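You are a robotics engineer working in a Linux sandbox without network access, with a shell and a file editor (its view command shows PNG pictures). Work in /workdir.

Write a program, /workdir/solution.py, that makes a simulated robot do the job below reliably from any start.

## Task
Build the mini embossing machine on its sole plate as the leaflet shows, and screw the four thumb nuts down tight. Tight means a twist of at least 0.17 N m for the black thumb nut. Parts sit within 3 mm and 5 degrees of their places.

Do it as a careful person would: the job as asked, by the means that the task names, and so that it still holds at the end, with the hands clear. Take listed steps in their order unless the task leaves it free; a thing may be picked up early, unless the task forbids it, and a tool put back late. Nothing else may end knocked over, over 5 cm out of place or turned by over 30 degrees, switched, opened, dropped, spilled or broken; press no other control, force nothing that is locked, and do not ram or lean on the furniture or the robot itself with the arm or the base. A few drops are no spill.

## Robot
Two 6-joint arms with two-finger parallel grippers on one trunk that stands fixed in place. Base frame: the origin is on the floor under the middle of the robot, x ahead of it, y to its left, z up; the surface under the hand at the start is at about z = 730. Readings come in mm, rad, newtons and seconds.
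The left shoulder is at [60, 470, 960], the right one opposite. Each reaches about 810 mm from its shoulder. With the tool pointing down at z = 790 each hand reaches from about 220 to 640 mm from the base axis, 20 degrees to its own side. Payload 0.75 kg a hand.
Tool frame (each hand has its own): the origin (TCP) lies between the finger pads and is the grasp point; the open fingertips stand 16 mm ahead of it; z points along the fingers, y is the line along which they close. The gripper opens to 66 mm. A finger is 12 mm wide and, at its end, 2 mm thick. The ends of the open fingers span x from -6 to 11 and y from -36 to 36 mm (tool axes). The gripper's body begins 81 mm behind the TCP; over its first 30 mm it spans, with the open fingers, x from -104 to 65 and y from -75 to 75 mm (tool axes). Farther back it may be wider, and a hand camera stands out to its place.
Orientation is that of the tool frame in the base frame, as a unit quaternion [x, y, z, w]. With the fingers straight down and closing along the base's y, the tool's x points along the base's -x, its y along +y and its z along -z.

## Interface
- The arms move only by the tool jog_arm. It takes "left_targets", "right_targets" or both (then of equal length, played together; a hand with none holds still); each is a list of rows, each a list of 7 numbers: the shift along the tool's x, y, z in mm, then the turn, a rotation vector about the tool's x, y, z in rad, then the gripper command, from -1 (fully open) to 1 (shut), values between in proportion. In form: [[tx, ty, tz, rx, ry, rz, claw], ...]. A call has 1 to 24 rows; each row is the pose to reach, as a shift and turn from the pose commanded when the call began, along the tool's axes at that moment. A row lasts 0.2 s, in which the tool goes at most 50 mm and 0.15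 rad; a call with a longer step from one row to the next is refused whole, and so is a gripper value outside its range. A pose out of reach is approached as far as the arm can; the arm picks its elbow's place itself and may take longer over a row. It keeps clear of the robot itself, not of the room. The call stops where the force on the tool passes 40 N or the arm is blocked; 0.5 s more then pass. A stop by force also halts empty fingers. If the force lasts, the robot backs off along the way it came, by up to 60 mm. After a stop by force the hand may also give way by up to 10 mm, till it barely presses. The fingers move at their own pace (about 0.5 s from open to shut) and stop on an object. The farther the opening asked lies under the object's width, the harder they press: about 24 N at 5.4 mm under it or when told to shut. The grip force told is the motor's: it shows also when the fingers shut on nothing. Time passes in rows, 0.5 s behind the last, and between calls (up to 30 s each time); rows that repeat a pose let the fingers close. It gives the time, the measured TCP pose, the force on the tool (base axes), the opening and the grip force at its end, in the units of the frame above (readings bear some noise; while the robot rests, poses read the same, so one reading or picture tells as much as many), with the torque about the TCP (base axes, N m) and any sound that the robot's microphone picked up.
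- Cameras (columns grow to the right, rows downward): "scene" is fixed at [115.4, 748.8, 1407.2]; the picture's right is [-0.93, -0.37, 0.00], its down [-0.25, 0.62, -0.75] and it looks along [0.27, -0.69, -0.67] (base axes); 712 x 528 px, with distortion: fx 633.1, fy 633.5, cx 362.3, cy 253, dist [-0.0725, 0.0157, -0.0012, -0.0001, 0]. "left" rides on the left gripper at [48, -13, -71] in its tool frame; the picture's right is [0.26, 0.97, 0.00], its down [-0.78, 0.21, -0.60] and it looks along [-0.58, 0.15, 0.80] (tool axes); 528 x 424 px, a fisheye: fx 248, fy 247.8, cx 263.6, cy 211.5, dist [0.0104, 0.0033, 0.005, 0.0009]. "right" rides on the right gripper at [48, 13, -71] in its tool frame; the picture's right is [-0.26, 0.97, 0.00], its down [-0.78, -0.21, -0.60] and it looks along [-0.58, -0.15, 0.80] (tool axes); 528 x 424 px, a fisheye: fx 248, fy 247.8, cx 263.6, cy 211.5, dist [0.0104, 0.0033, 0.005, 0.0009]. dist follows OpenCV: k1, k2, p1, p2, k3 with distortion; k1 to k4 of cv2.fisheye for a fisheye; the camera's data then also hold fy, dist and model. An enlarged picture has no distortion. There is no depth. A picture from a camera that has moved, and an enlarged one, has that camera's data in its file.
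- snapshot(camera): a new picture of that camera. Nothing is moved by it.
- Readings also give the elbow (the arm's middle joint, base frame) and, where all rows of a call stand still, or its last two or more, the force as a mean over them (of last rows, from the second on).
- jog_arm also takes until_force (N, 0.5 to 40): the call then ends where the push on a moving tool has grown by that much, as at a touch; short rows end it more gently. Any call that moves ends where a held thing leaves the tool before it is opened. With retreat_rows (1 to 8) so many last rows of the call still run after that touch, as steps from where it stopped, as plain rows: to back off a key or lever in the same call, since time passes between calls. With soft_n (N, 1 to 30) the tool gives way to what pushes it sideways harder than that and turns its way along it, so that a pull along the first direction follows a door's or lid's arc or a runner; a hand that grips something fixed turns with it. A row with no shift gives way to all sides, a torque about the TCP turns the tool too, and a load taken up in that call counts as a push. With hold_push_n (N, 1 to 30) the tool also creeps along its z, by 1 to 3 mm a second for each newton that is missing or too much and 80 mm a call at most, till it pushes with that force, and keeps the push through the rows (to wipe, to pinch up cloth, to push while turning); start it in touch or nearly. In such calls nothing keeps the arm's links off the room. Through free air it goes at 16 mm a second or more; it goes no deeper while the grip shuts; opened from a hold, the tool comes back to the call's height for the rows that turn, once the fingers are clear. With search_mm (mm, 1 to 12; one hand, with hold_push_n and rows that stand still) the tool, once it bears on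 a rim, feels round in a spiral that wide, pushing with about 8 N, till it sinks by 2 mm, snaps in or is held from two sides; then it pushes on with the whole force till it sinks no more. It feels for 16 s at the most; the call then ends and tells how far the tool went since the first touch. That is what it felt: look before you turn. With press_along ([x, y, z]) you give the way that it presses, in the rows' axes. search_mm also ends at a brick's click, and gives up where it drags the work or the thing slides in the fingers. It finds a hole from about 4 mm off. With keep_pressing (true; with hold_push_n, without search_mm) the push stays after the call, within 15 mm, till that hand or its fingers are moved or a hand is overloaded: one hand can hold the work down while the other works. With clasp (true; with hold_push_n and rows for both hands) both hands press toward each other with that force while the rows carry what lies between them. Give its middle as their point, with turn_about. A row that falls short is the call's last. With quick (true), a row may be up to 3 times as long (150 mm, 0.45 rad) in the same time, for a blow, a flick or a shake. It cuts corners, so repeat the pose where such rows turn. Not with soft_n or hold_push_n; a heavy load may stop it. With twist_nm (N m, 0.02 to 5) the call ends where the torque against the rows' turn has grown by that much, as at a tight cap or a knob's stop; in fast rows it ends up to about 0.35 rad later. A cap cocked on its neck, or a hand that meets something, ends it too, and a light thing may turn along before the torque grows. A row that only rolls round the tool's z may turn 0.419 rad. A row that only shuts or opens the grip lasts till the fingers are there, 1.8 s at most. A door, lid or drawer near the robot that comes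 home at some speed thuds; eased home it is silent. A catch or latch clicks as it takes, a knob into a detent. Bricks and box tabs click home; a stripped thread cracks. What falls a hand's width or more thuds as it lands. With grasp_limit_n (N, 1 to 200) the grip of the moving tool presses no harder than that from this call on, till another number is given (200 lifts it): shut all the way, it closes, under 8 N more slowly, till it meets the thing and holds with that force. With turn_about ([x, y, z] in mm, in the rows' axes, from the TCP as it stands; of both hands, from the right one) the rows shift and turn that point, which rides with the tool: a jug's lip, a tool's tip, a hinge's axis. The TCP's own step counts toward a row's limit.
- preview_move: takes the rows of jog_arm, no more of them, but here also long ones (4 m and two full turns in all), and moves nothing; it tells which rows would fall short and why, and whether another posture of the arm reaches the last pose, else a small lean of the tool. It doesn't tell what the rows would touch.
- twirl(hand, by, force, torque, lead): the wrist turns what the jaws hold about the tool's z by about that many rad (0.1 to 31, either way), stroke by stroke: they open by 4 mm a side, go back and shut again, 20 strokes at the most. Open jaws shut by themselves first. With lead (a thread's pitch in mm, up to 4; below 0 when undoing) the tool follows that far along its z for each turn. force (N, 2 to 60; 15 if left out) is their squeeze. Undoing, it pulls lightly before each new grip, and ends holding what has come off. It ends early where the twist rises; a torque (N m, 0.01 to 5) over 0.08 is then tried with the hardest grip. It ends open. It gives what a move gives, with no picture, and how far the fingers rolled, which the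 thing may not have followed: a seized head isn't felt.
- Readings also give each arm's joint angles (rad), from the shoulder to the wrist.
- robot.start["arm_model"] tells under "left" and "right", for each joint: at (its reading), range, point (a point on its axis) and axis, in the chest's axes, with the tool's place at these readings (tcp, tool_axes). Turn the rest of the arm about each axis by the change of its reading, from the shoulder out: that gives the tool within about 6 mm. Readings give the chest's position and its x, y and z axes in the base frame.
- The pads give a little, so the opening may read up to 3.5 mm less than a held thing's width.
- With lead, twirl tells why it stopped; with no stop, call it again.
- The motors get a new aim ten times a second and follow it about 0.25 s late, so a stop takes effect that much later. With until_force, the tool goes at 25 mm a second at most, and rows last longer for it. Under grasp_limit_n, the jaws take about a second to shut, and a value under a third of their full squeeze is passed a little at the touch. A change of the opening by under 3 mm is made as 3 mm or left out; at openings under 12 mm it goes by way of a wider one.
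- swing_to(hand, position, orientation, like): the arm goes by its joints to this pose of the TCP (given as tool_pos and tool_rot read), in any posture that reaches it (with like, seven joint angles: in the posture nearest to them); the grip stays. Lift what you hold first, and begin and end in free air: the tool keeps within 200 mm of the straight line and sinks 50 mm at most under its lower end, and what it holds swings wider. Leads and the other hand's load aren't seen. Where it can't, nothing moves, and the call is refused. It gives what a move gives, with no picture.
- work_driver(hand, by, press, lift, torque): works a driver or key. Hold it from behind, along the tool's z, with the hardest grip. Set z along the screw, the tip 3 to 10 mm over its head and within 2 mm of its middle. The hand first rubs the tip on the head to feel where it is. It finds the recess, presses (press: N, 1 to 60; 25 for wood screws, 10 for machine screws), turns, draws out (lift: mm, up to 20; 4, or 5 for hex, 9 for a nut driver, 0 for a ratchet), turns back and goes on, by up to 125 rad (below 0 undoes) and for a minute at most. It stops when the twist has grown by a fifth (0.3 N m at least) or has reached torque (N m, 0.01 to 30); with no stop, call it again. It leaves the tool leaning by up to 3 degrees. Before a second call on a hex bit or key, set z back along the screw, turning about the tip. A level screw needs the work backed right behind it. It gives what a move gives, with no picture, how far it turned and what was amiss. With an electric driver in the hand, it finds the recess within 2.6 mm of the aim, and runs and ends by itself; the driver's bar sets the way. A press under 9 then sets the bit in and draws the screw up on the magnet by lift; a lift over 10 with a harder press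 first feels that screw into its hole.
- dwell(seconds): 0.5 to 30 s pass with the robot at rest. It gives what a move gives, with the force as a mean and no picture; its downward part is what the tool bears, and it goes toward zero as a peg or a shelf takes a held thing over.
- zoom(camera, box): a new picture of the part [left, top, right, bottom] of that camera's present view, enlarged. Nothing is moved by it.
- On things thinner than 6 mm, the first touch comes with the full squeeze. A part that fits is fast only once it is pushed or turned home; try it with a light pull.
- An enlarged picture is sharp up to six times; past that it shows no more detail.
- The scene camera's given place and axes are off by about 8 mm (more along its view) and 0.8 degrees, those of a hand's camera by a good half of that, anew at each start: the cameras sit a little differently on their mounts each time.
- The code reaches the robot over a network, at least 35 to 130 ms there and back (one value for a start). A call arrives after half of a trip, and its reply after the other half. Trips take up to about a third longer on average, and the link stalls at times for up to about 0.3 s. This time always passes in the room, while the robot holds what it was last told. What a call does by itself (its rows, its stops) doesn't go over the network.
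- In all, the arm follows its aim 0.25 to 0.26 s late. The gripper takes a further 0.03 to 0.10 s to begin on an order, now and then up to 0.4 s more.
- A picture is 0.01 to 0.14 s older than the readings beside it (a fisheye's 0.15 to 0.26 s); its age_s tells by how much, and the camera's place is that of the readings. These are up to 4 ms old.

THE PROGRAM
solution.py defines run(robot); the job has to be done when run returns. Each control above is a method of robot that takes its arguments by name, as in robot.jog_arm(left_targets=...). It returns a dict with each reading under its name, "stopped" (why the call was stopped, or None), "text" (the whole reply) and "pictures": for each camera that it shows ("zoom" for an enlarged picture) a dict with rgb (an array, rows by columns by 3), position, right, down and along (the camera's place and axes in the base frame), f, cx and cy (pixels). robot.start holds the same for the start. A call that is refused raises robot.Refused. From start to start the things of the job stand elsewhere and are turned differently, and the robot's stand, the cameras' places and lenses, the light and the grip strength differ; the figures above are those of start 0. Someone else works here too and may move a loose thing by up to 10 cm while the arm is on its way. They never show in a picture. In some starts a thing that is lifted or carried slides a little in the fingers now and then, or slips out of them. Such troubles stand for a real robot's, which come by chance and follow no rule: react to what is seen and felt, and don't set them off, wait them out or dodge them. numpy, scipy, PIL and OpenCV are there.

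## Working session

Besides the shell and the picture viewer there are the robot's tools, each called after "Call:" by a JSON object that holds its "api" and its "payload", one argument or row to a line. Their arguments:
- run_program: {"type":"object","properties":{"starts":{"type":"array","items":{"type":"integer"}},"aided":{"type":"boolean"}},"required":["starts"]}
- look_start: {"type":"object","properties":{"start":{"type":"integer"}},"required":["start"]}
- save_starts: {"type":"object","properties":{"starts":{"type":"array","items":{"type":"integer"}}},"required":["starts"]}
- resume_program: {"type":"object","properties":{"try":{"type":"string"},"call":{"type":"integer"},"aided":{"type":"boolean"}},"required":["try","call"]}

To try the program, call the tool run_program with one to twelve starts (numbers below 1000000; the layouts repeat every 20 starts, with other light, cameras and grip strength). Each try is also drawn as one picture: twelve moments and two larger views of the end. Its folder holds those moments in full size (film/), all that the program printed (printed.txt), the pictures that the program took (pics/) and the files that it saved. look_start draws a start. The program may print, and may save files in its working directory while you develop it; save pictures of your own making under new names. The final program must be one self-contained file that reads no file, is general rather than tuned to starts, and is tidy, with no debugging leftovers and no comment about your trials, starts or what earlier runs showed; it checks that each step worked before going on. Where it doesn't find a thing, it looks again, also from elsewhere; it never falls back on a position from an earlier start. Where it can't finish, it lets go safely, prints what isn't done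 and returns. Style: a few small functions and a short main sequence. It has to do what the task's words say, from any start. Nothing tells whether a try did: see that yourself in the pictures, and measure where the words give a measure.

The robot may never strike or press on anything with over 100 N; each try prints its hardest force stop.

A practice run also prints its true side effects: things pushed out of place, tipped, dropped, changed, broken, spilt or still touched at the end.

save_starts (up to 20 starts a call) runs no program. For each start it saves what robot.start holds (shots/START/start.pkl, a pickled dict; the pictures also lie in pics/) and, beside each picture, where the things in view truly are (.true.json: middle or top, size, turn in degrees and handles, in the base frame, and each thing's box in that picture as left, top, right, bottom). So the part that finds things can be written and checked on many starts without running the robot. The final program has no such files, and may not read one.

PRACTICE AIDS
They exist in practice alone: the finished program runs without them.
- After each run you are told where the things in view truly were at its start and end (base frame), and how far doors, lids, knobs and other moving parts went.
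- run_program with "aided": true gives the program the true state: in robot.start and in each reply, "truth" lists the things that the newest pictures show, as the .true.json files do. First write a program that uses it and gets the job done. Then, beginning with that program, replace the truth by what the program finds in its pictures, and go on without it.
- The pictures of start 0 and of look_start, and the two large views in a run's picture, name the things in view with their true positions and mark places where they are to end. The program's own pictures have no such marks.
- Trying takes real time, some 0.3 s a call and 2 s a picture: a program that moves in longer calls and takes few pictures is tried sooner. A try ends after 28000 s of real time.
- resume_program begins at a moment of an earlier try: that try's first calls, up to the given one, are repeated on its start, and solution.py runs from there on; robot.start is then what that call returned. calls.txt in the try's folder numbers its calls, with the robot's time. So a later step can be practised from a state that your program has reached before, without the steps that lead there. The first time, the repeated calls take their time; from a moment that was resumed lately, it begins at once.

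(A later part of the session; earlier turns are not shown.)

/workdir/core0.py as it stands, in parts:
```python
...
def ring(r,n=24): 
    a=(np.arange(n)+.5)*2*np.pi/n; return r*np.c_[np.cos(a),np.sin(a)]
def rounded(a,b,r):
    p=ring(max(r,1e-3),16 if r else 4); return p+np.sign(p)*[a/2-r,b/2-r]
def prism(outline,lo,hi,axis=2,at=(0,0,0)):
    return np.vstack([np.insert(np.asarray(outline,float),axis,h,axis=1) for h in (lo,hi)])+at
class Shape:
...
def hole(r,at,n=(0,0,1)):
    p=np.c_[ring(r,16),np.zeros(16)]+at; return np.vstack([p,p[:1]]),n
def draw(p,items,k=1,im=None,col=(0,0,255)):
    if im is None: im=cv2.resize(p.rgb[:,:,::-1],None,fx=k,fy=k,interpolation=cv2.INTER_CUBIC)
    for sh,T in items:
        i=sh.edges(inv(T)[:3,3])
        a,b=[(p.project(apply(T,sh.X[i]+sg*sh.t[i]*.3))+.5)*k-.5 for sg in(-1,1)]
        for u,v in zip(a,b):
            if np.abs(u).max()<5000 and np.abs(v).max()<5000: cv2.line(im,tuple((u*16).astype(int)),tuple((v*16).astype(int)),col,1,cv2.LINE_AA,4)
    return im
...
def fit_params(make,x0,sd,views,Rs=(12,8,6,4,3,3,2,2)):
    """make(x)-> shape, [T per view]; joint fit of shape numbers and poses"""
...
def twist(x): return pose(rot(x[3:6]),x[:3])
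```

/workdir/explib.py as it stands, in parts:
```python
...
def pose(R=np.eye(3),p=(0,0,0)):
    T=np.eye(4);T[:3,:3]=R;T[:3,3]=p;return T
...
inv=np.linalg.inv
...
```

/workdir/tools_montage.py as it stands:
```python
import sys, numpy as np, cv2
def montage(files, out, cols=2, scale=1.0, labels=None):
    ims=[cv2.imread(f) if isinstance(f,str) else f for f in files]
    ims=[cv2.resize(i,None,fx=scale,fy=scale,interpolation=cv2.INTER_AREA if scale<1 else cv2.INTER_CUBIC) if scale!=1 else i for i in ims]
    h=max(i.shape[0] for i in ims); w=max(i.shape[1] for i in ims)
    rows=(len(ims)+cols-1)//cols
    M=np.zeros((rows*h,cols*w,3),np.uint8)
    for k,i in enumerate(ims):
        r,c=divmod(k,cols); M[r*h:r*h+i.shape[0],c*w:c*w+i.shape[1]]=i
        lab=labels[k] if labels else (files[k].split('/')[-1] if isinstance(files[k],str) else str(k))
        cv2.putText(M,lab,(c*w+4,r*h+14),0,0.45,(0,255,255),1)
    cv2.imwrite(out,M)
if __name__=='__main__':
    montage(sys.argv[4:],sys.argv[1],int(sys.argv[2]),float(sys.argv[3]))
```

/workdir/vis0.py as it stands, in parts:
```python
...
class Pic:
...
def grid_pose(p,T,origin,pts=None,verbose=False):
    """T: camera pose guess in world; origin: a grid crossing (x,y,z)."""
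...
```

View /workdir/tmp/m.png

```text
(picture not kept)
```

```bash
cd /workdir
cat > t5.py <<'EOF'
import pickle
from core0 import *
from tools_montage import montage
np.set_printoptions(precision=2,suppress=True,linewidth=200)
log=pickle.load(open('runs/004_start0/log.pkl','rb'))
org=np.array([390,5,747.])
def cams(log,idx,org=org):
    views=[];C=[]
    for i in idx:
        p=Pic(log[i]['pic']); T,info=grid_pose(p,p.T,org); z=Pic(log[i+1]['pic']); views.append(z); C.append(T@inv(p.T)@z.T)
    return views,C
ims=[]
def run(name,shape,v0,sv,T0,sp,views,C,Rs=(12,8,6,4,3,3,2)):
    n=len(v0)
    def make(x): return shape(x[:n]),[inv(c)@T0@twist(x[n:n+6])@twist(x[n+6+6*k:n+12+6*k]) for k,c in enumerate(C)]
    x,sd,rms,w=fit_params(make,list(v0)+[0]*(6+6*len(C)),list(sv)+list(sp)+[.2,.2,.2,.002,.002,.002]*len(C),views,Rs)
    print(name,x[:n],'\n  sd',sd[:n],'pose',(T0@twist(x[n:n+6]))[:3,3],round(rms,2),round(w))
    sh,Ts=make(x); ims.extend(draw(p,[(sh,T)],1.2) for p,T in zip(views,Ts))
def hood(v):
    th,hr,hw,hl,hh=v
    return Shape([prism(rounded(76,106,0),0,th),prism(rounded(hw,hl,hw/2-.01),th,hh)],[hole(hr,(a*28,b*46,th)) for a in(-1,1) for b in(-1,1)])
run('hood',hood,[6,3.7,12,42,24],[1,1,1,2,1],pose(p=[315,-170,756]),[1,1,.3,.002,.002,.01],*cams(log,(24,26)))
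def cyl(r,lo,hi,at=(0,0,0)): return prism(ring(r,24),lo,hi,1,at)
def rollers(v):
    b,ra,e1,e2,ct,cw,cl,hz,hr,he=v
    arm=np.vstack([cyl(cw,-e2,-e2+ct),cyl(cw,-e2,-e2+ct,(0,0,-cl))])
    return Shape([cyl(11,-b,b),cyl(ra,-e2,e1),arm,cyl(hr,-he,-e2,(0,0,-hz))])
run('crank',rollers,[36,4,54,64,6,8,36,36,7,86],[2,1,2,3,2,2,3,3,1,3],pose(p=[435,-245,797]),[1,1,1,.002,.002,.002],*cams(log,(28,30)),Rs=(16,12,8,6,4,3,3,2))
def nut(v):
    r,z0,rs,hr,rt=v
    return Shape([np.vstack([prism(ring(r,24),z0,20),prism(ring(rt,24),z0,21)]),prism(ring(rs,24),0,z0)],[hole(hr,(0,0,21))])
run('nut',nut,[11.7,9,6,3.2,11],[1,2,1,1,1],pose(p=[394,-214,747]),[1,1,.2,.002,.002,.002],*cams(log,(26,28)))
montage(ims,'tmp/m.png',3)
EOF
time python3 t5.py
```

```text
hood [ 5.89  3.97 11.65 39.89 23.57] 
  sd [0.12 0.05 0.1  0.15 0.14] pose [ 315.31 -169.51  756.43] 0.27 394
crank [36.88  4.02 52.46 62.61  4.82  7.95 35.79 35.66  6.45 86.62] 
  sd [0.1  0.05 0.33 0.16 0.14 0.07 0.58 0.48 0.08 0.25] pose [ 434.98 -243.72  797.59] 0.21 200
nut [11.81  7.2   5.67  3.42 11.15] 
  sd [0.08 0.43 0.78 0.09 0.08] pose [ 394.41 -213.52  747.05] 0.29 45
real	0m6.945s
user	0m7.155s
sys	0m0.237s
```

View /workdir/tmp/m.png

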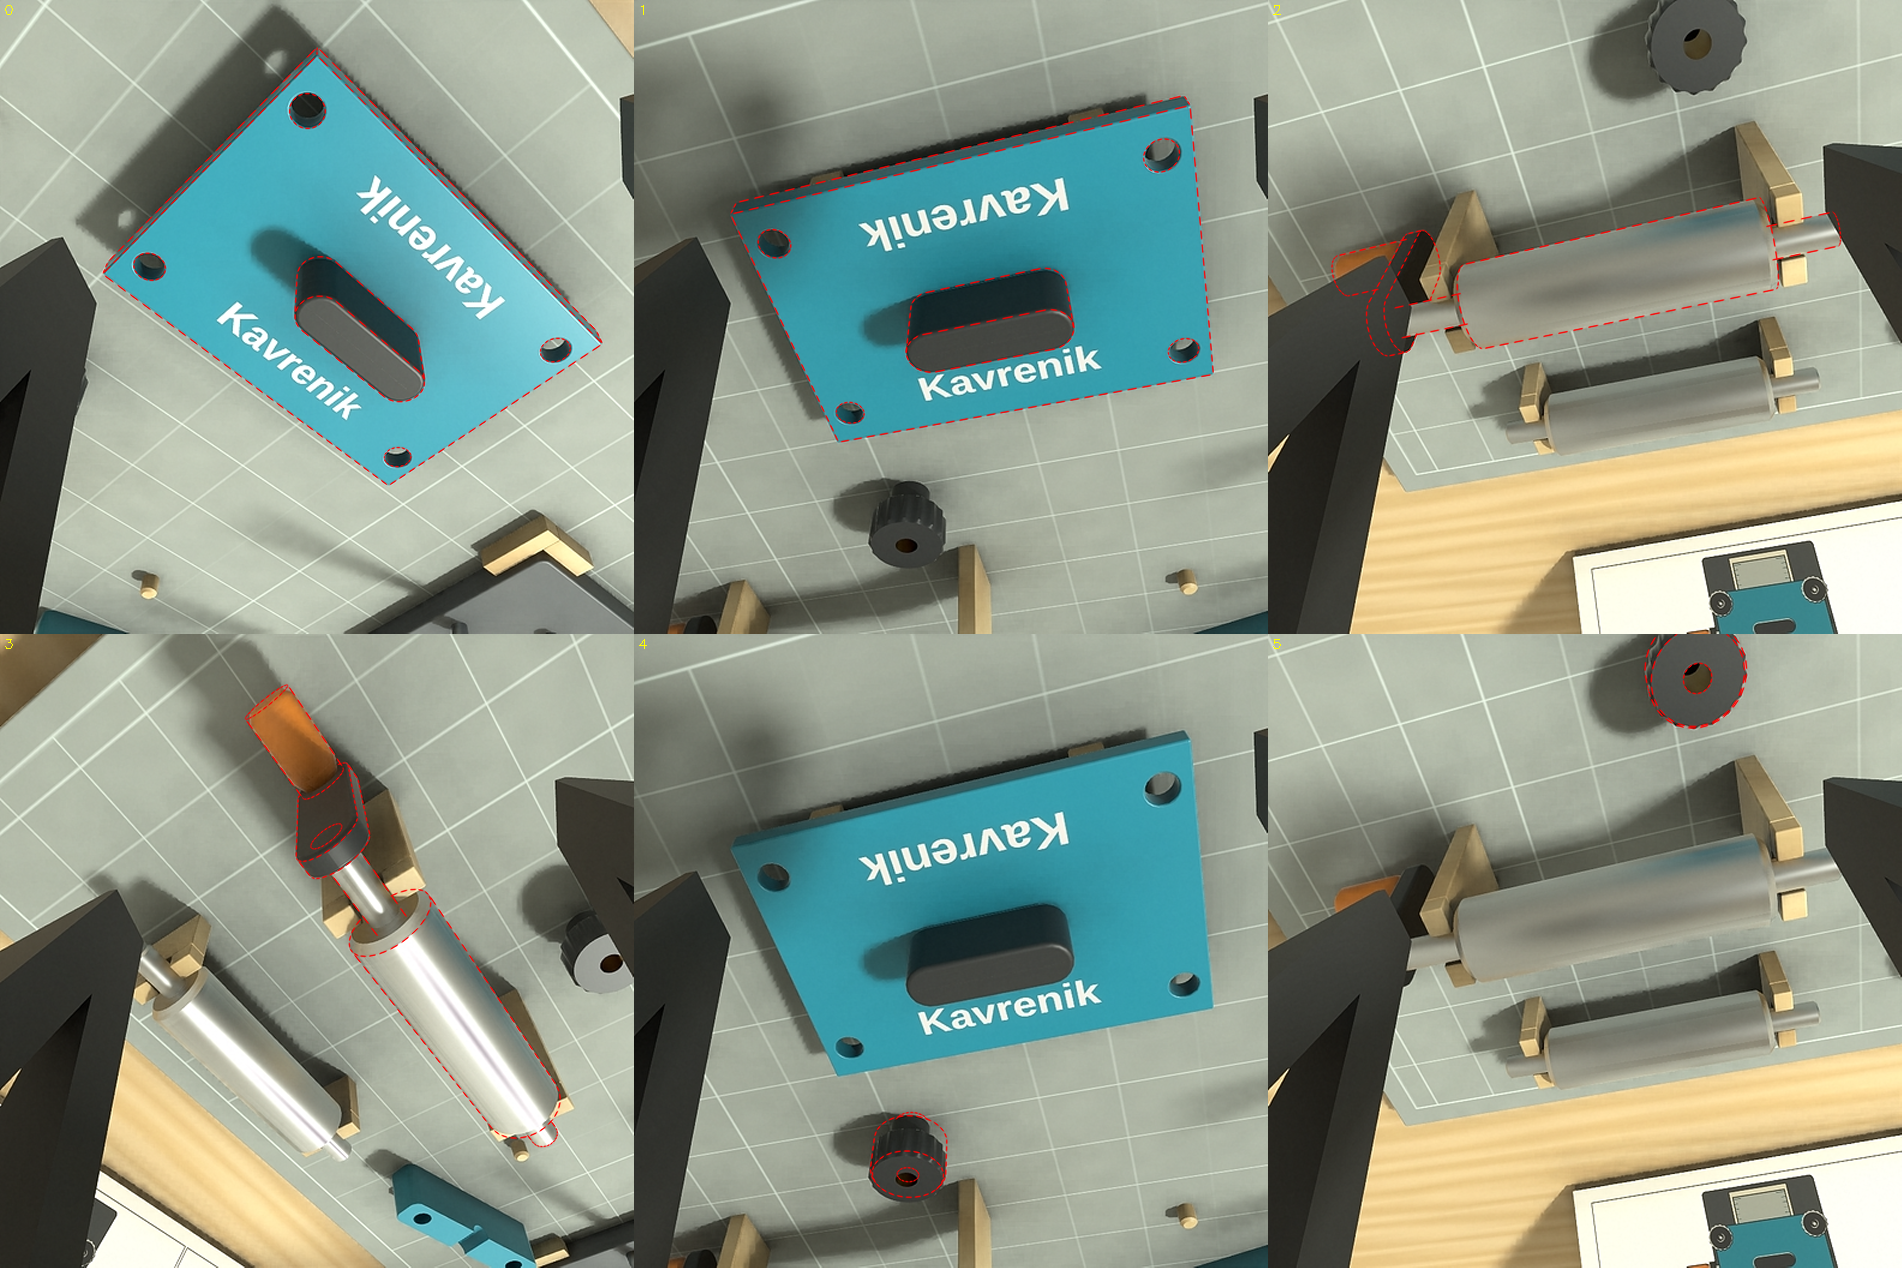

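```bash
cd /workdir; ls; cat explib.py; cat vis0.py
```

```text
__pycache__
core0.py
explib.py
pics
runs
shots
solution.py
start0
t1.py
t2.py
t3.py
t4.py
t5.py
tmp
tools_montage.py
vis0.py
import numpy as np, pickle, time
from scipy.spatial.transform import Rotation as Rot
np.set_printoptions(precision=2,suppress=True,linewidth=200)
def pose(R=np.eye(3),p=(0,0,0)):
    T=np.eye(4);T[:3,:3]=R;T[:3,3]=p;return T
def rot(v): return Rot.from_rotvec(v).as_matrix()
def rv(R): return Rot.from_matrix(R[:3,:3]).as_rotvec()
inv=np.linalg.inv
DOWN=np.diag([-1.,1,-1])
def down(p,yaw=0,pitch=0,roll=0): return pose(rot([0,0,np.radians(yaw)])@DOWN@rot([0,np.radians(pitch),0])@rot([np.radians(roll),0,0]),p)
LOG=[]
class Arm:
    def __init__(s,robot,side):
        s.robot,s.side=robot,side; s.take(robot.start); s.cmd=s.read.copy(); s.grip=-1
    def take(s,r):
        s.r=r; s.read=pose(Rot.from_quat(r[s.side+'_tool_rot']).as_matrix(),r[s.side+'_tool_pos']); s.q=np.array(r[s.side+'_joint angles']); s.f=np.array(r[s.side+'_wrist_force']); s.width=r[s.side+'_width']; return r
    def rows(s,rows,**kw):
        r=s.take(s.robot.jog_arm(**{s.side+'_targets':[list(map(float,x)) for x in rows]},**kw))
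        s.cmd=s.cmd@pose(rot(rows[-1][3:6]),rows[-1][:3])
        if r['stopped']: print('STOP',r['stopped'])
        return r
    def go(s,T,grip=None,step=35,turn=.12,hold=1,**kw):
        if grip is not None: s.grip=grip
        while True:
            D=inv(s.cmd)@T; t,w=D[:3,3],rv(D)
            n=int(max(1,np.ceil(np.linalg.norm(t)/step),np.ceil(np.linalg.norm(w)/turn)))
            m=min(n,24-hold)
            rows=[[*(t*k/n),*(w*k/n),s.grip] for k in range(1,m+1)]
            r=s.rows(rows+rows[-1:]*hold,**kw)
            if m==n or r['stopped']: return r
    def err(s):
        D=inv(s.cmd)@s.read
        return np.r_[s.read[:3,3]-s.cmd[:3,3],np.degrees(s.cmd[:3,:3]@rv(D))]
    def snap(s,tag='',box=None):
        r=s.robot.snapshot(camera=s.side) if box is None else s.robot.zoom(camera=s.side,box=box)
        p=list(r['pictures'].values())[0]
        LOG.append(dict(tag=tag,side=s.side,pic=p,read=s.read.copy(),cmd=s.cmd.copy(),q=s.q.copy(),width=s.width,box=box,truth=r.get('truth')))
        return p
def dump(): pickle.dump(LOG,open('log.pkl','wb'))
def look(target,dist,yaw,tilt,side):
    """tool pose whose camera axis meets target at dist; tilt=0: tool straight down"""
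    T=down([0,0,0],yaw,tilt); sg=1 if side=='right' else -1
    c=np.array([48,13*sg,-71.]); a=np.array([-.58,-.15*sg,.8])
    T[:3,3]=np.array(target)-T[:3,:3]@(c+a*dist); return T

UP,FORE,HAND,BEND=305.9,300.,200.,0.1974
def ik(side,T):
    """joint angles (6) for tool poses T (...,4,4), wrist distance"""
    sg=1 if side=='right' else -1
    R=T[...,:3,:3]; w=T[...,:3,3]-HAND*R[...,2]-[60,-470*sg,960]
    az=np.arctan2(w[...,1],w[...,0]); r=np.hypot(w[...,0],w[...,1]); d=np.linalg.norm(w,axis=-1)
    bend=np.arccos(np.clip((d*d-UP**2-FORE**2)/(2*UP*FORE),-1,1))
    el=np.arctan2(w[...,2],r)+np.arctan2(FORE*np.sin(bend),UP+FORE*np.cos(bend))
    fe=el-bend
    F=np.stack([np.cos(fe)*np.cos(az),np.cos(fe)*np.sin(az),np.sin(fe)],-1); Y=np.stack([-np.sin(az),np.cos(az),0*az],-1); D=np.cross(Y,F)
    dot=lambda a,b:(a*b).sum(-1)
    z=R[...,2]
    q6=np.arccos(np.clip(dot(z,F),-1,1)); q5=np.arctan2(dot(z,Y),dot(z,D)); q7=np.arctan2(dot(R[...,1],F),-dot(R[...,0],F))
    return np.stack([sg*az,np.pi/2-BEND-el,bend+BEND,sg*q5,q6,sg*q7],-1),d
def q7(q): return [float(x) for x in np.insert(q,2,0)]
def swing(A,T,like=True):
    q,d=ik(A.side,T)
    r=A.take(A.robot.swing_to(hand=A.side,position=T[:3,3].tolist(),orientation=Rot.from_matrix(T[:3,:3]).as_quat().tolist(),**({'like':q7(q)} if like else {})))
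    A.cmd=T.copy(); return r
import numpy as np, cv2
from scipy.spatial.transform import Rotation as Rot
from explib import pose,rot,rv,inv
class Pic:
    def __init__(s,p):
        s.rgb=p['rgb']; s.f=p['f']; s.fy=p.get('fy',s.f); s.c=np.array([p['cx'],p['cy']]); s.model=p.get('model'); s.k=p.get('dist')
        R=Rot.from_matrix(np.array([p['right'],p['down'],p['along']]).T).as_matrix()
        s.T=pose(R,p['position'])
    def project(s,X):
        X=np.asarray(X,float)
        if s.model=='fisheye':
            r=np.hypot(X[...,0],X[...,1])+1e-9; t=np.arctan2(r,X[...,2]); k=s.k
            u=X[...,:2]*(t*(1+k[0]*t**2+k[1]*t**4+k[2]*t**6+k[3]*t**8)/r)[...,None]
        else:
            u=X[...,:2]/np.maximum(X[...,2:],1e-3)
            if s.model=='radial':
                k=s.k; r2=(u**2).sum(-1,keepdims=True); x,y=u[...,:1],u[...,1:]
                u=u*(1+k[0]*r2+k[1]*r2**2+k[4]*r2**3)+np.concatenate([2*k[2]*x*y+k[3]*(r2+2*x*x),k[2]*(r2+2*y*y)+2*k[3]*x*y],-1)
        return u*[s.f,s.fy]+s.c
    def rays(s,uv):
        u=(np.asarray(uv,float)-s.c)/[s.f,s.fy]
        if s.model=='fisheye':
            d=np.linalg.norm(u,axis=-1)+1e-9; t=d.copy(); k=s.k
            for _ in range(5): t=d/(1+k[0]*t**2+k[1]*t**4+k[2]*t**6+k[3]*t**8)
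            return np.concatenate([u*(np.sin(t)/d)[...,None],np.cos(t)[...,None]],-1)
        v=np.concatenate([u,np.ones_like(u[...,:1])],-1); return v/np.linalg.norm(v,axis=-1,keepdims=True)
def apply(T,X): return np.asarray(X)@T[:3,:3].T+T[:3,3]
def rectify(p,T,z,x0,x1,y0,y1,res=1.):
    xs=np.arange(x1,x0,-res); ys=np.arange(y1,y0,-res)
    X=np.stack([*np.meshgrid(xs,ys,indexing='ij'),np.full((len(xs),len(ys)),z)],-1)
    uv=p.project(apply(inv(T),X)).astype(np.float32)
    return cv2.remap(p.rgb,uv[...,0],uv[...,1],cv2.INTER_CUBIC)

def ridges(p):
    rgb=p.rgb.astype(np.float32)
    g=cv2.GaussianBlur(np.log(rgb.mean(2)+25),(0,0),1.1)
    D=lambda a,i,j: cv2.Sobel(a,cv2.CV_32F,i,j,ksize=3,scale=1/8 if i+j==1 else 1/4)
    gx,gy,xx,yy,xy=D(g,1,0),D(g,0,1),D(g,2,0),D(g,0,2),D(g,1,1)
    lam=(xx+yy)/2-np.hypot((xx-yy)/2,xy)
    w=np.clip(-lam,0,.02)
    nrm=np.hypot(yy-xx,2*xy)+1e-9
    a=.5*np.arctan2(cv2.GaussianBlur(-2*xy/nrm*w*w,(0,0),2.5),cv2.GaussianBlur((yy-xx)/nrm*w*w,(0,0),2.5))
    nx,ny=np.cos(a),np.sin(a)
    curv=xx*nx*nx+2*xy*nx*ny+yy*ny*ny
    t=-(gx*nx+gy*ny)/np.minimum(curv,-1e-6)
    sm=cv2.GaussianBlur(rgb,(0,0),2)
    flat=cv2.GaussianBlur(g,(0,0),2.5); slope=np.hypot(D(flat,1,0),D(flat,0,1))
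    ok=(curv<-.003)&(np.abs(t)*np.maximum(np.abs(nx),np.abs(ny))<.5)&(sm[...,0]<1.2*sm[...,2])&(sm[...,0]>.7*sm[...,2])&(sm.mean(2)>45)&(slope<.015)
    ok[:3]=ok[-3:]=False; ok[:,:3]=ok[:,-3:]=False
    n,lab,st,_=cv2.connectedComponentsWithStats(ok.astype(np.uint8),connectivity=8)
    ok&=(st[:,4]>=6)[lab]
    v,u=np.nonzero(ok); n=np.c_[nx[ok],ny[ok]]
    return np.c_[u,v]+t[ok][:,None]*n,n
PITCH=25.
def grid_pose(p,T,origin,pts=None,verbose=False):
    """T: camera pose guess in world; origin: a grid crossing (x,y,z)."""
    uv,n=pts if pts is not None else ridges(p)
    r=p.rays(uv); tang=p.rays(uv+n[:,::-1]*[1,-1])-r; tang/=np.linalg.norm(tang,axis=1)[:,None]; m=np.cross(r,tang)
    R=T[:3,:3].copy(); c=T[:3,3]-origin
    d=r@R.T; keep=d[:,2]<-.45
    X=c+d*(c[2]/-d[:,2])[:,None]; keep&=(np.abs(X[:,0])<185)&(np.abs(X[:,1])<400)
    r,m,uv=r[keep],m[keep],uv[keep]
    for s in [.15,.12,.1,.07,.05,.04,.03,.03]:
        M=m@R.T; d=r@R.T
        e=M[:,:2]/np.sqrt(1-d[:,:2]**2); k=np.abs(e).argmin(1); i=np.arange(len(k)); e=e[i,k]
        J=np.cross(M,np.eye(3)[k])/np.sqrt(1-d[i,k]**2)[:,None]; w=1/(1+(e/s)**2)**2
        R=rot(-np.linalg.solve(J.T@(J*w[:,None])+np.eye(3)*2,J.T@(w*e)))@R
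    d=r@R.T; k=1-k; v=d[i,k]/-d[:,2]; w=w*d[:,2]**4
    hs=c[2]+np.arange(-25,25,.5)
    Z=np.stack([np.exp(2j*np.pi*hs[:,None]*v[k==a]/PITCH)@w[k==a] for a in (0,1)],1)
    b=np.abs(Z).sum(1).argmax(); ph=-np.angle(Z[b])/2/np.pi*PITCH
    c=np.r_[c[:2]+(ph-c[:2]+PITCH/2)%PITCH-PITCH/2,hs[b]]
    w0=(np.abs(e)<.2)
    for s in [5,3,2,1.2,.8,.5,.5,.5]:
        d=r@R.T; L=c[2]/-d[:,2]; X=c+d*L[:,None]; x=X[i,k]; res=x-np.round(x/PITCH)*PITCH
        g=np.eye(3)[k]-np.eye(3)[2]*(d[i,k]/d[:,2])[:,None]
        sc=p.f/(L*np.linalg.norm(g,axis=1))
        J=np.c_[g,np.cross(X-c,g)]*sc[:,None]; e=res*sc
        w=w0*(np.abs(X[:,0])<153)*(np.abs(X[:,1])<353)/(1+(e/s)**2)**2
        H=J.T@(J*w[:,None])+np.diag([.01]*3+[100]*3); x=-np.linalg.solve(H,J.T@(w*e)); c=c+x[:3]; R=rot(x[3:])@R
    good=w>.25
    return pose(R,c+origin),dict(n=good.sum(),tot=len(w),rms=np.sqrt(np.mean(e[good]**2)),sd=np.sqrt(np.diag(inv(H)))*.4,uv=uv,good=good,X=X,k=k)
```

```bash
cd /workdir; cat core0.py; cat tools_montage.py; cat solution.py; cat shots/0/pics/000_scene.true.json | head -c 6000; ls shots/0 shots/0/pics
```

```text
import numpy as np, cv2
from scipy.spatial import ConvexHull
from scipy.spatial.transform import Rotation
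from vis0 import Pic,apply,grid_pose
from explib import pose,rot,rv,inv
def unit(v): return v/np.linalg.norm(v,axis=-1,keepdims=True)
def ring(r,n=24): 
    a=(np.arange(n)+.5)*2*np.pi/n; return r*np.c_[np.cos(a),np.sin(a)]
def rounded(a,b,r):
    p=ring(max(r,1e-3),16 if r else 4); return p+np.sign(p)*[a/2-r,b/2-r]
def prism(outline,lo,hi,axis=2,at=(0,0,0)):
    return np.vstack([np.insert(np.asarray(outline,float),axis,h,axis=1) for h in (lo,hi)])+at
class Shape:
    def __init__(s,solids,marks=(),step=4):
        s.planes=[];rows=[];s.solids=solids
        for pts in solids:
            h=ConvexHull(pts); s.planes.append(np.unique(h.equations.round(3),axis=0))
            for f,nb in enumerate(h.neighbors):
                for k,g in enumerate(nb):
                    n,m=h.equations[[f,g],:3]
                    if g>f and n@m<.9995: rows+=s.pieces(*pts[np.delete(h.simplices[f],k)],n,m,step)
        for line,n in marks:
            for a,b in zip(line,line[1:]): rows+=s.pieces(a,b,np.array(n,float),np.array(n,float),step)
        s.X,s.t,s.n,s.m=np.array(rows).transpose(1,0,2)
        c=(s.n*s.m).sum(1); s.sharp=(c<.8)|(c>.9999)
    @staticmethod
    def pieces(a,b,n,m,step):
        k=int(np.linalg.norm(b-a)/step)+1
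        return [(a+(b-a)*(i+.5)/k,(b-a)/k,n,m) for i in range(k)]
    def hides(s,eye,X,grow=-.3):
        out=np.zeros(len(X),bool)
        for P in s.planes:
            a=P[:,:3]@eye+P[:,3]-grow; b=(X-eye)@P[:,:3].T; t=-a/np.where(np.abs(b)<1e-9,1e-9,b)
            out|=np.where(b<0,t,0).max(1)<np.where(b>=0,t,1).min(1).clip(max=1)
        return out
    def edges(s,eye):
        d=s.X-eye; f,g=(s.n*d).sum(1)<0,(s.m*d).sum(1)<0
        i=np.nonzero((f!=g)|(s.sharp&f))[0]
        return i[~s.hides(eye,s.X[i])]
def hole(r,at,n=(0,0,1)):
    p=np.c_[ring(r,16),np.zeros(16)]+at; return np.vstack([p,p[:1]]),n
def draw(p,items,k=1,im=None,col=(0,0,255)):
    if im is None: im=cv2.resize(p.rgb[:,:,::-1],None,fx=k,fy=k,interpolation=cv2.INTER_CUBIC)
    for sh,T in items:
        i=sh.edges(inv(T)[:3,3])
        a,b=[(p.project(apply(T,sh.X[i]+sg*sh.t[i]*.3))+.5)*k-.5 for sg in(-1,1)]
        for u,v in zip(a,b):
            if np.abs(u).max()<5000 and np.abs(v).max()<5000: cv2.line(im,tuple((u*16).astype(int)),tuple((v*16).astype(int)),col,1,cv2.LINE_AA,4)
    return im
def measure(p,sh,T,R):
    i=sh.edges(inv(T)[:3,3]); X=apply(T,sh.X[i]); uv=p.project(X)
    t=p.project(apply(T,sh.X[i]+sh.t[i]/2))-uv; L=np.linalg.norm(t,axis=1); t=t/L[:,None]; n=t[:,::-1]*[1,-1]
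    h,w=p.rgb.shape[:2]; ok=(uv>R+2).all(1)&(uv<[w-R-3,h-R-3]).all(1)&(X[:,2]>5)&(L>.4)
    i,uv,t,n,L=i[ok],uv[ok],t[ok],n[ok],L[ok]
    if not len(i): return i,uv,n,L
    s=np.arange(-R-2,R+3)
    g=(uv[:,None,None]+n[:,None,None]*s[None,:,None,None]+(t*np.minimum(L,6)[:,None])[:,None,None]*np.linspace(-.8,.8,5)[None,None,:,None]).astype(np.float32)
    if not hasattr(p,'img'): p.img=np.sqrt(p.rgb.astype(np.float32)+8)
    v=cv2.remap(p.img,g[...,0].reshape(len(i),-1),g[...,1].reshape(len(i),-1),cv2.INTER_LINEAR).reshape(len(i),len(s),5,3).mean(2)
    m=np.linalg.norm(v[:,2:]-v[:,:-2],axis=2)
    c=m[:,1:-1]; pk=(c>m[:,:-2])&(c>=m[:,2:])&(c>.35)
    off=s[2:-2]+.5*(m[:,:-2]-m[:,2:])/np.minimum(m[:,:-2]-2*c+m[:,2:],-1e-6)*pk
    sc=pk*np.sqrt(c)*np.exp(-.5*(off/(R*.6))**2); j=sc.argmax(1); a=np.arange(len(i)); ok=sc[a,j]>0
    return i[ok],(uv+n*off[a,j][:,None])[ok],n[ok],np.minimum(L,6)[ok]*np.minimum(c[a,j],1.5)[ok]
def fit_params(make,x0,sd,views,Rs=(12,8,6,4,3,3,2,2)):
    """make(x)-> shape, [T per view]; joint fit of shape numbers and poses"""
    x=np.array(x0,float); sd=np.array(sd,float)
    for R in Rs:
        sh,Ts=make(x); obs=[measure(p,sh,T,R) for p,T in zip(views,Ts)]
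        def res(x,base=sh):
            s2,Ts=make(x); out=[]
            for p,T,(i,uv,n,w) in zip(views,Ts,obs):
                X=base.X[i]+shift(base,s2,i); out.append(((p.project(apply(T,X))-uv)*n).sum(1))
            return np.concatenate(out)
        r=res(x); w0=np.concatenate([o[3] for o in obs])/6
        J=np.stack([(res(x+np.eye(len(x))[k]*sd[k]*1e-2)-r)/(sd[k]*1e-2) for k in range(len(x))],1)
        dx=np.zeros(len(x))
        for _ in range(8):
            e=r+J@dx; w=w0/(1+(e/(R/3))**2)**2
            H=J.T@(J*w[:,None])+np.diag(1/sd**2); dx-=np.linalg.solve(H,J.T@(w*e)+(x+dx-x0)/sd**2)
        x=x+dx
    return x,np.sqrt(np.diag(inv(H))),np.sqrt((w*e*e).sum()/w.sum()),w.sum()
def shift(a,b,i):
    from scipy.spatial import cKDTree
    j=cKDTree(b.X).query(a.X[i])[1]; d=b.X[j]-a.X[i]
    return d*(np.linalg.norm(d,axis=1)<.3)[:,None]
def twist(x): return pose(rot(x[3:6]),x[:3])
import sys, numpy as np, cv2
def montage(files, out, cols=2, scale=1.0, labels=None):
    ims=[cv2.imread(f) if isinstance(f,str) else f for f in files]
    ims=[cv2.resize(i,None,fx=scale,fy=scale,interpolation=cv2.INTER_AREA if scale<1 else cv2.INTER_CUBIC) if scale!=1 else i for i in ims]
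    h=max(i.shape[0] for i in ims); w=max(i.shape[1] for i in ims)
    rows=(len(ims)+cols-1)//cols
    M=np.zeros((rows*h,cols*w,3),np.uint8)
    for k,i in enumerate(ims):
        r,c=divmod(k,cols); M[r*h:r*h+i.shape[0],c*w:c*w+i.shape[1]]=i
        lab=labels[k] if labels else (files[k].split('/')[-1] if isinstance(files[k],str) else str(k))
        cv2.putText(M,lab,(c*w+4,r*h+14),0,0.45,(0,255,255),1)
    cv2.imwrite(out,M)
if __name__=='__main__':
    montage(sys.argv[4:],sys.argv[1],int(sys.argv[2]),float(sys.argv[3]))
import sys; sys.path.insert(0,'/workdir')
from explib import *
from vis0 import Pic,apply,grid_pose
def run(robot):
    L,R=Arm(robot,'left'),Arm(robot,'right')
    org=np.array([440,5,747.])
    swing(R,down([300,-350,1000]))
    def true(A,tag):
        p=Pic(A.snap(tag)); T,i=grid_pose(p,p.T,org); return np.r_[T[:3,3]-p.T[:3,3],np.degrees(rv(T@inv(p.T)))],i['n']
    def e(A,T): return np.r_[A.read[:3,3]-T[:3,3],np.degrees(T[:3,:3]@rv(inv(T)@A.read))]
    T0=down([465,50,905],180,25)
    print(ik('left',T0),T0)
    swing(L,T0@pose(p=[0,0,-60])); L.go(T0,hold=2)
    print('arr',e(L,T0),*true(L,'a'))
    for k in range(3):
        L.take(robot.dwell(seconds=1.5)); print('dwell',e(L,T0),L.f)
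    rng=np.random.default_rng(0)
    def dither(D,amp,n,hold=2):
        rows=[]
        for k in range(n):
            a=amp*(1-k/n)*(-1)**k
            v=a*np.array([1,1,1,.006,.006,.006]) ; rows.append([*(D[:3,3]+v[:3]),*(rv(D)+v[3:]),L.grip])
        L.rows(rows+[[*D[:3,3],*rv(D),L.grip]]*hold)
    for trial in range(3):
        T=pose(rot(rng.normal(0,.015,3)),[0,0,0])@T0; T[:3,3]=T0[:3,3]+rng.normal(0,3,3)
        for k in range(5):
            D=inv(L.read)@T; L.rows([[*D[:3,3],*rv(D),-1]]*3); print('plain',k,e(L,T),L.f,*(true(L,'p') if k in(0,4) else ()))
    for amp,n in ((3,8),(3,8),(6,10),(6,10)):
        T=pose(rot(rng.normal(0,.015,3)),[0,0,0])@T0; T[:3,3]=T0[:3,3]+rng.normal(0,3,3)
        for k in range(3):
            dither(inv(L.read)@T,amp,n); print('dither',amp,k,e(L,T),L.f,*(true(L,'p') if k in(0,2) else ()))
    L.go(L.cmd@pose(p=[0,0,-60]))
    def view(A,tag,c,dist,yaw,tilt,box):
        T=look(c,dist,yaw,tilt,A.side); q,d=ik(A.side,T)
        if d>598 or T[2,3]<835: print('skip',tag,d,T[2,3]); return
        swing(A,T); A.go(T,hold=3)
        print(tag,*true(A,tag),q)
        A.snap(tag,[264-box,205-box,264+box,205+box])
    view(L,'bed',[486,262,762],230,36,-20,50)
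    view(L,'bed',[486,262,762],230,-54,-20,50)
    view(L,'bed',[328,362,762],230,-29,-20,50)
    view(L,'bed',[328,362,762],200,-29,25,55)
    view(L,'cream',[368,226,768],230,-85,-20,50)
    view(L,'cream',[368,226,768],200,-85,25,55)
    view(L,'orange',[529,356,759],230,-73,-20,50)
    view(L,'teal',[298,76,757],230,-10,-15,50)
    view(L,'teal',[298,76,757],200,-10,15,55)
    dump()
{"time_s": 0.0, "things": [{"name": "teal bearing block", "centre": [291.0, 74.0, 757.0], "size": [14.0, 76.0, 20.0], "yaw": -5.0, "tilt": 0, "foot_top_z": [747.0, 767.0], "box": [415, 248, 443, 290]}, {"name": "teal bearing block", "centre": [495.0, -109.0, 757.0], "size": [14.0, 76.0, 20.0], "yaw": 16.0, "tilt": 0, "foot_top_z": [747.0, 767.0], "box": [346, 156, 358, 190]}, {"name": "cream bearing block", "centre": [515.0, 108.0, 768.0], "size": [14.0, 76.0, 42.0], "yaw": -50.0, "tilt": 0, "foot_top_z": [747.0, 789.0], "box": [258, 221, 310, 257]}, {"name": "cream bearing block", "centre": [379.0, 214.0, 768.0], "size": [14.0, 76.0, 42.0], "yaw": 155.0, "tilt": 0, "foot_top_z": [747.0, 789.0], "box": [311, 285, 359, 337]}, {"name": "orange bearing block", "centre": [530.0, 201.0, 759.0], "size": [14.0, 76.0, 24.0], "yaw": -26.0, "tilt": 0, "foot_top_z": [747.0, 771.0], "box": [221, 260, 269, 299]}, {"name": "orange bearing block", "centre": [409.0, 311.0, 759.0], "size": [14.0, 76.0, 24.0], "yaw": -7.0, "tilt": 0, "foot_top_z": [747.0, 771.0], "box": [262, 333, 304, 388]}, {"name": "plain steel roller", "centre": [506.0, -245.0, 769.0], "size": [108.0, 22.0, 22.0], "yaw": -90.0, "tilt": 9, "foot_top_z": [756.0, 782.0], "box": [362, 115, 387, 144]}, {"name": "roller with crank", "centre": [435.0, -261.0, 780.0], "size": [140.0, 22.0, 55.0], "yaw": -90.0, "tilt": 0, "foot_top_z": [753.0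, 808.0], "box": [398, 105, 427, 139]}, {"name": "cream feed bed", "centre": [537.0, 308.0, 762.0], "size": [58.0, 56.0, 30.0], "yaw": -135.0, "tilt": 0, "foot_top_z": [747.0, 777.0], "box": [174, 301, 228, 356]}, {"name": "cream feed bed", "centre": [372.0, 404.0, 754.0], "size": [58.0, 56.0, 30.0], "yaw": 86.0, "tilt": 19, "foot_top_z": [730.0, 777.0], "box": [239, 395, 306, 462]}, {"name": "teal machine hood", "centre": [315.0, -170.0, 768.0], "size": [106.0, 76.0, 24.0], "yaw": -90.0, "tilt": 0, "foot_top_z": [756.0, 780.0], "box": [430, 155, 488, 199]}, {"name": "black thumb nut", "centre": [342.0, -401.0, 740.0], "size": [24.0, 24.0, 21.0], "yaw": 149.0, "tilt": 0, "foot_top_z": [730.0, 751.0], "box": [472, 113, 484, 124]}, {"name": "black thumb nut", "centre": [410.0, -397.0, 740.0], "size": [24.0, 24.0, 21.0], "yaw": 100.0, "tilt": 0, "foot_top_z": [730.0, 751.0], "box": [439, 108, 451, 121]}, {"name": "black thumb nut", "centre": [394.0, -214.0, 757.0], "size": [24.0, 24.0, 21.0], "yaw": -91.0, "tilt": 0, "foot_top_z": [747.0, 768.0], "box": [418, 146, 432, 161]}, {"name": "black thumb nut", "centre": [338.0, -349.0, 757.0], "size": [24.0, 24.0, 21.0], "yaw": 78.0, "tilt": 0, "foot_top_z": [747.0, 768.0], "box": [467, 118, 480, 132]}, {"name": "sole plate", "centre": [415.0, 5.0, 802.0], "size": [112.0, 146.0, 110.0], "yaw": -90.0, "tilt": 0, "foot_top_z": [747.0, 857.0], "box": [315, 149, 423, 256]}]}shots/0:
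pics
start.pkl

shots/0/pics:
000_left.json
000_left.png
000_left.true.json
000_right.json
000_right.png
000_right.true.json
000_scene.json
000_scene.png
000_scene.true.json
```

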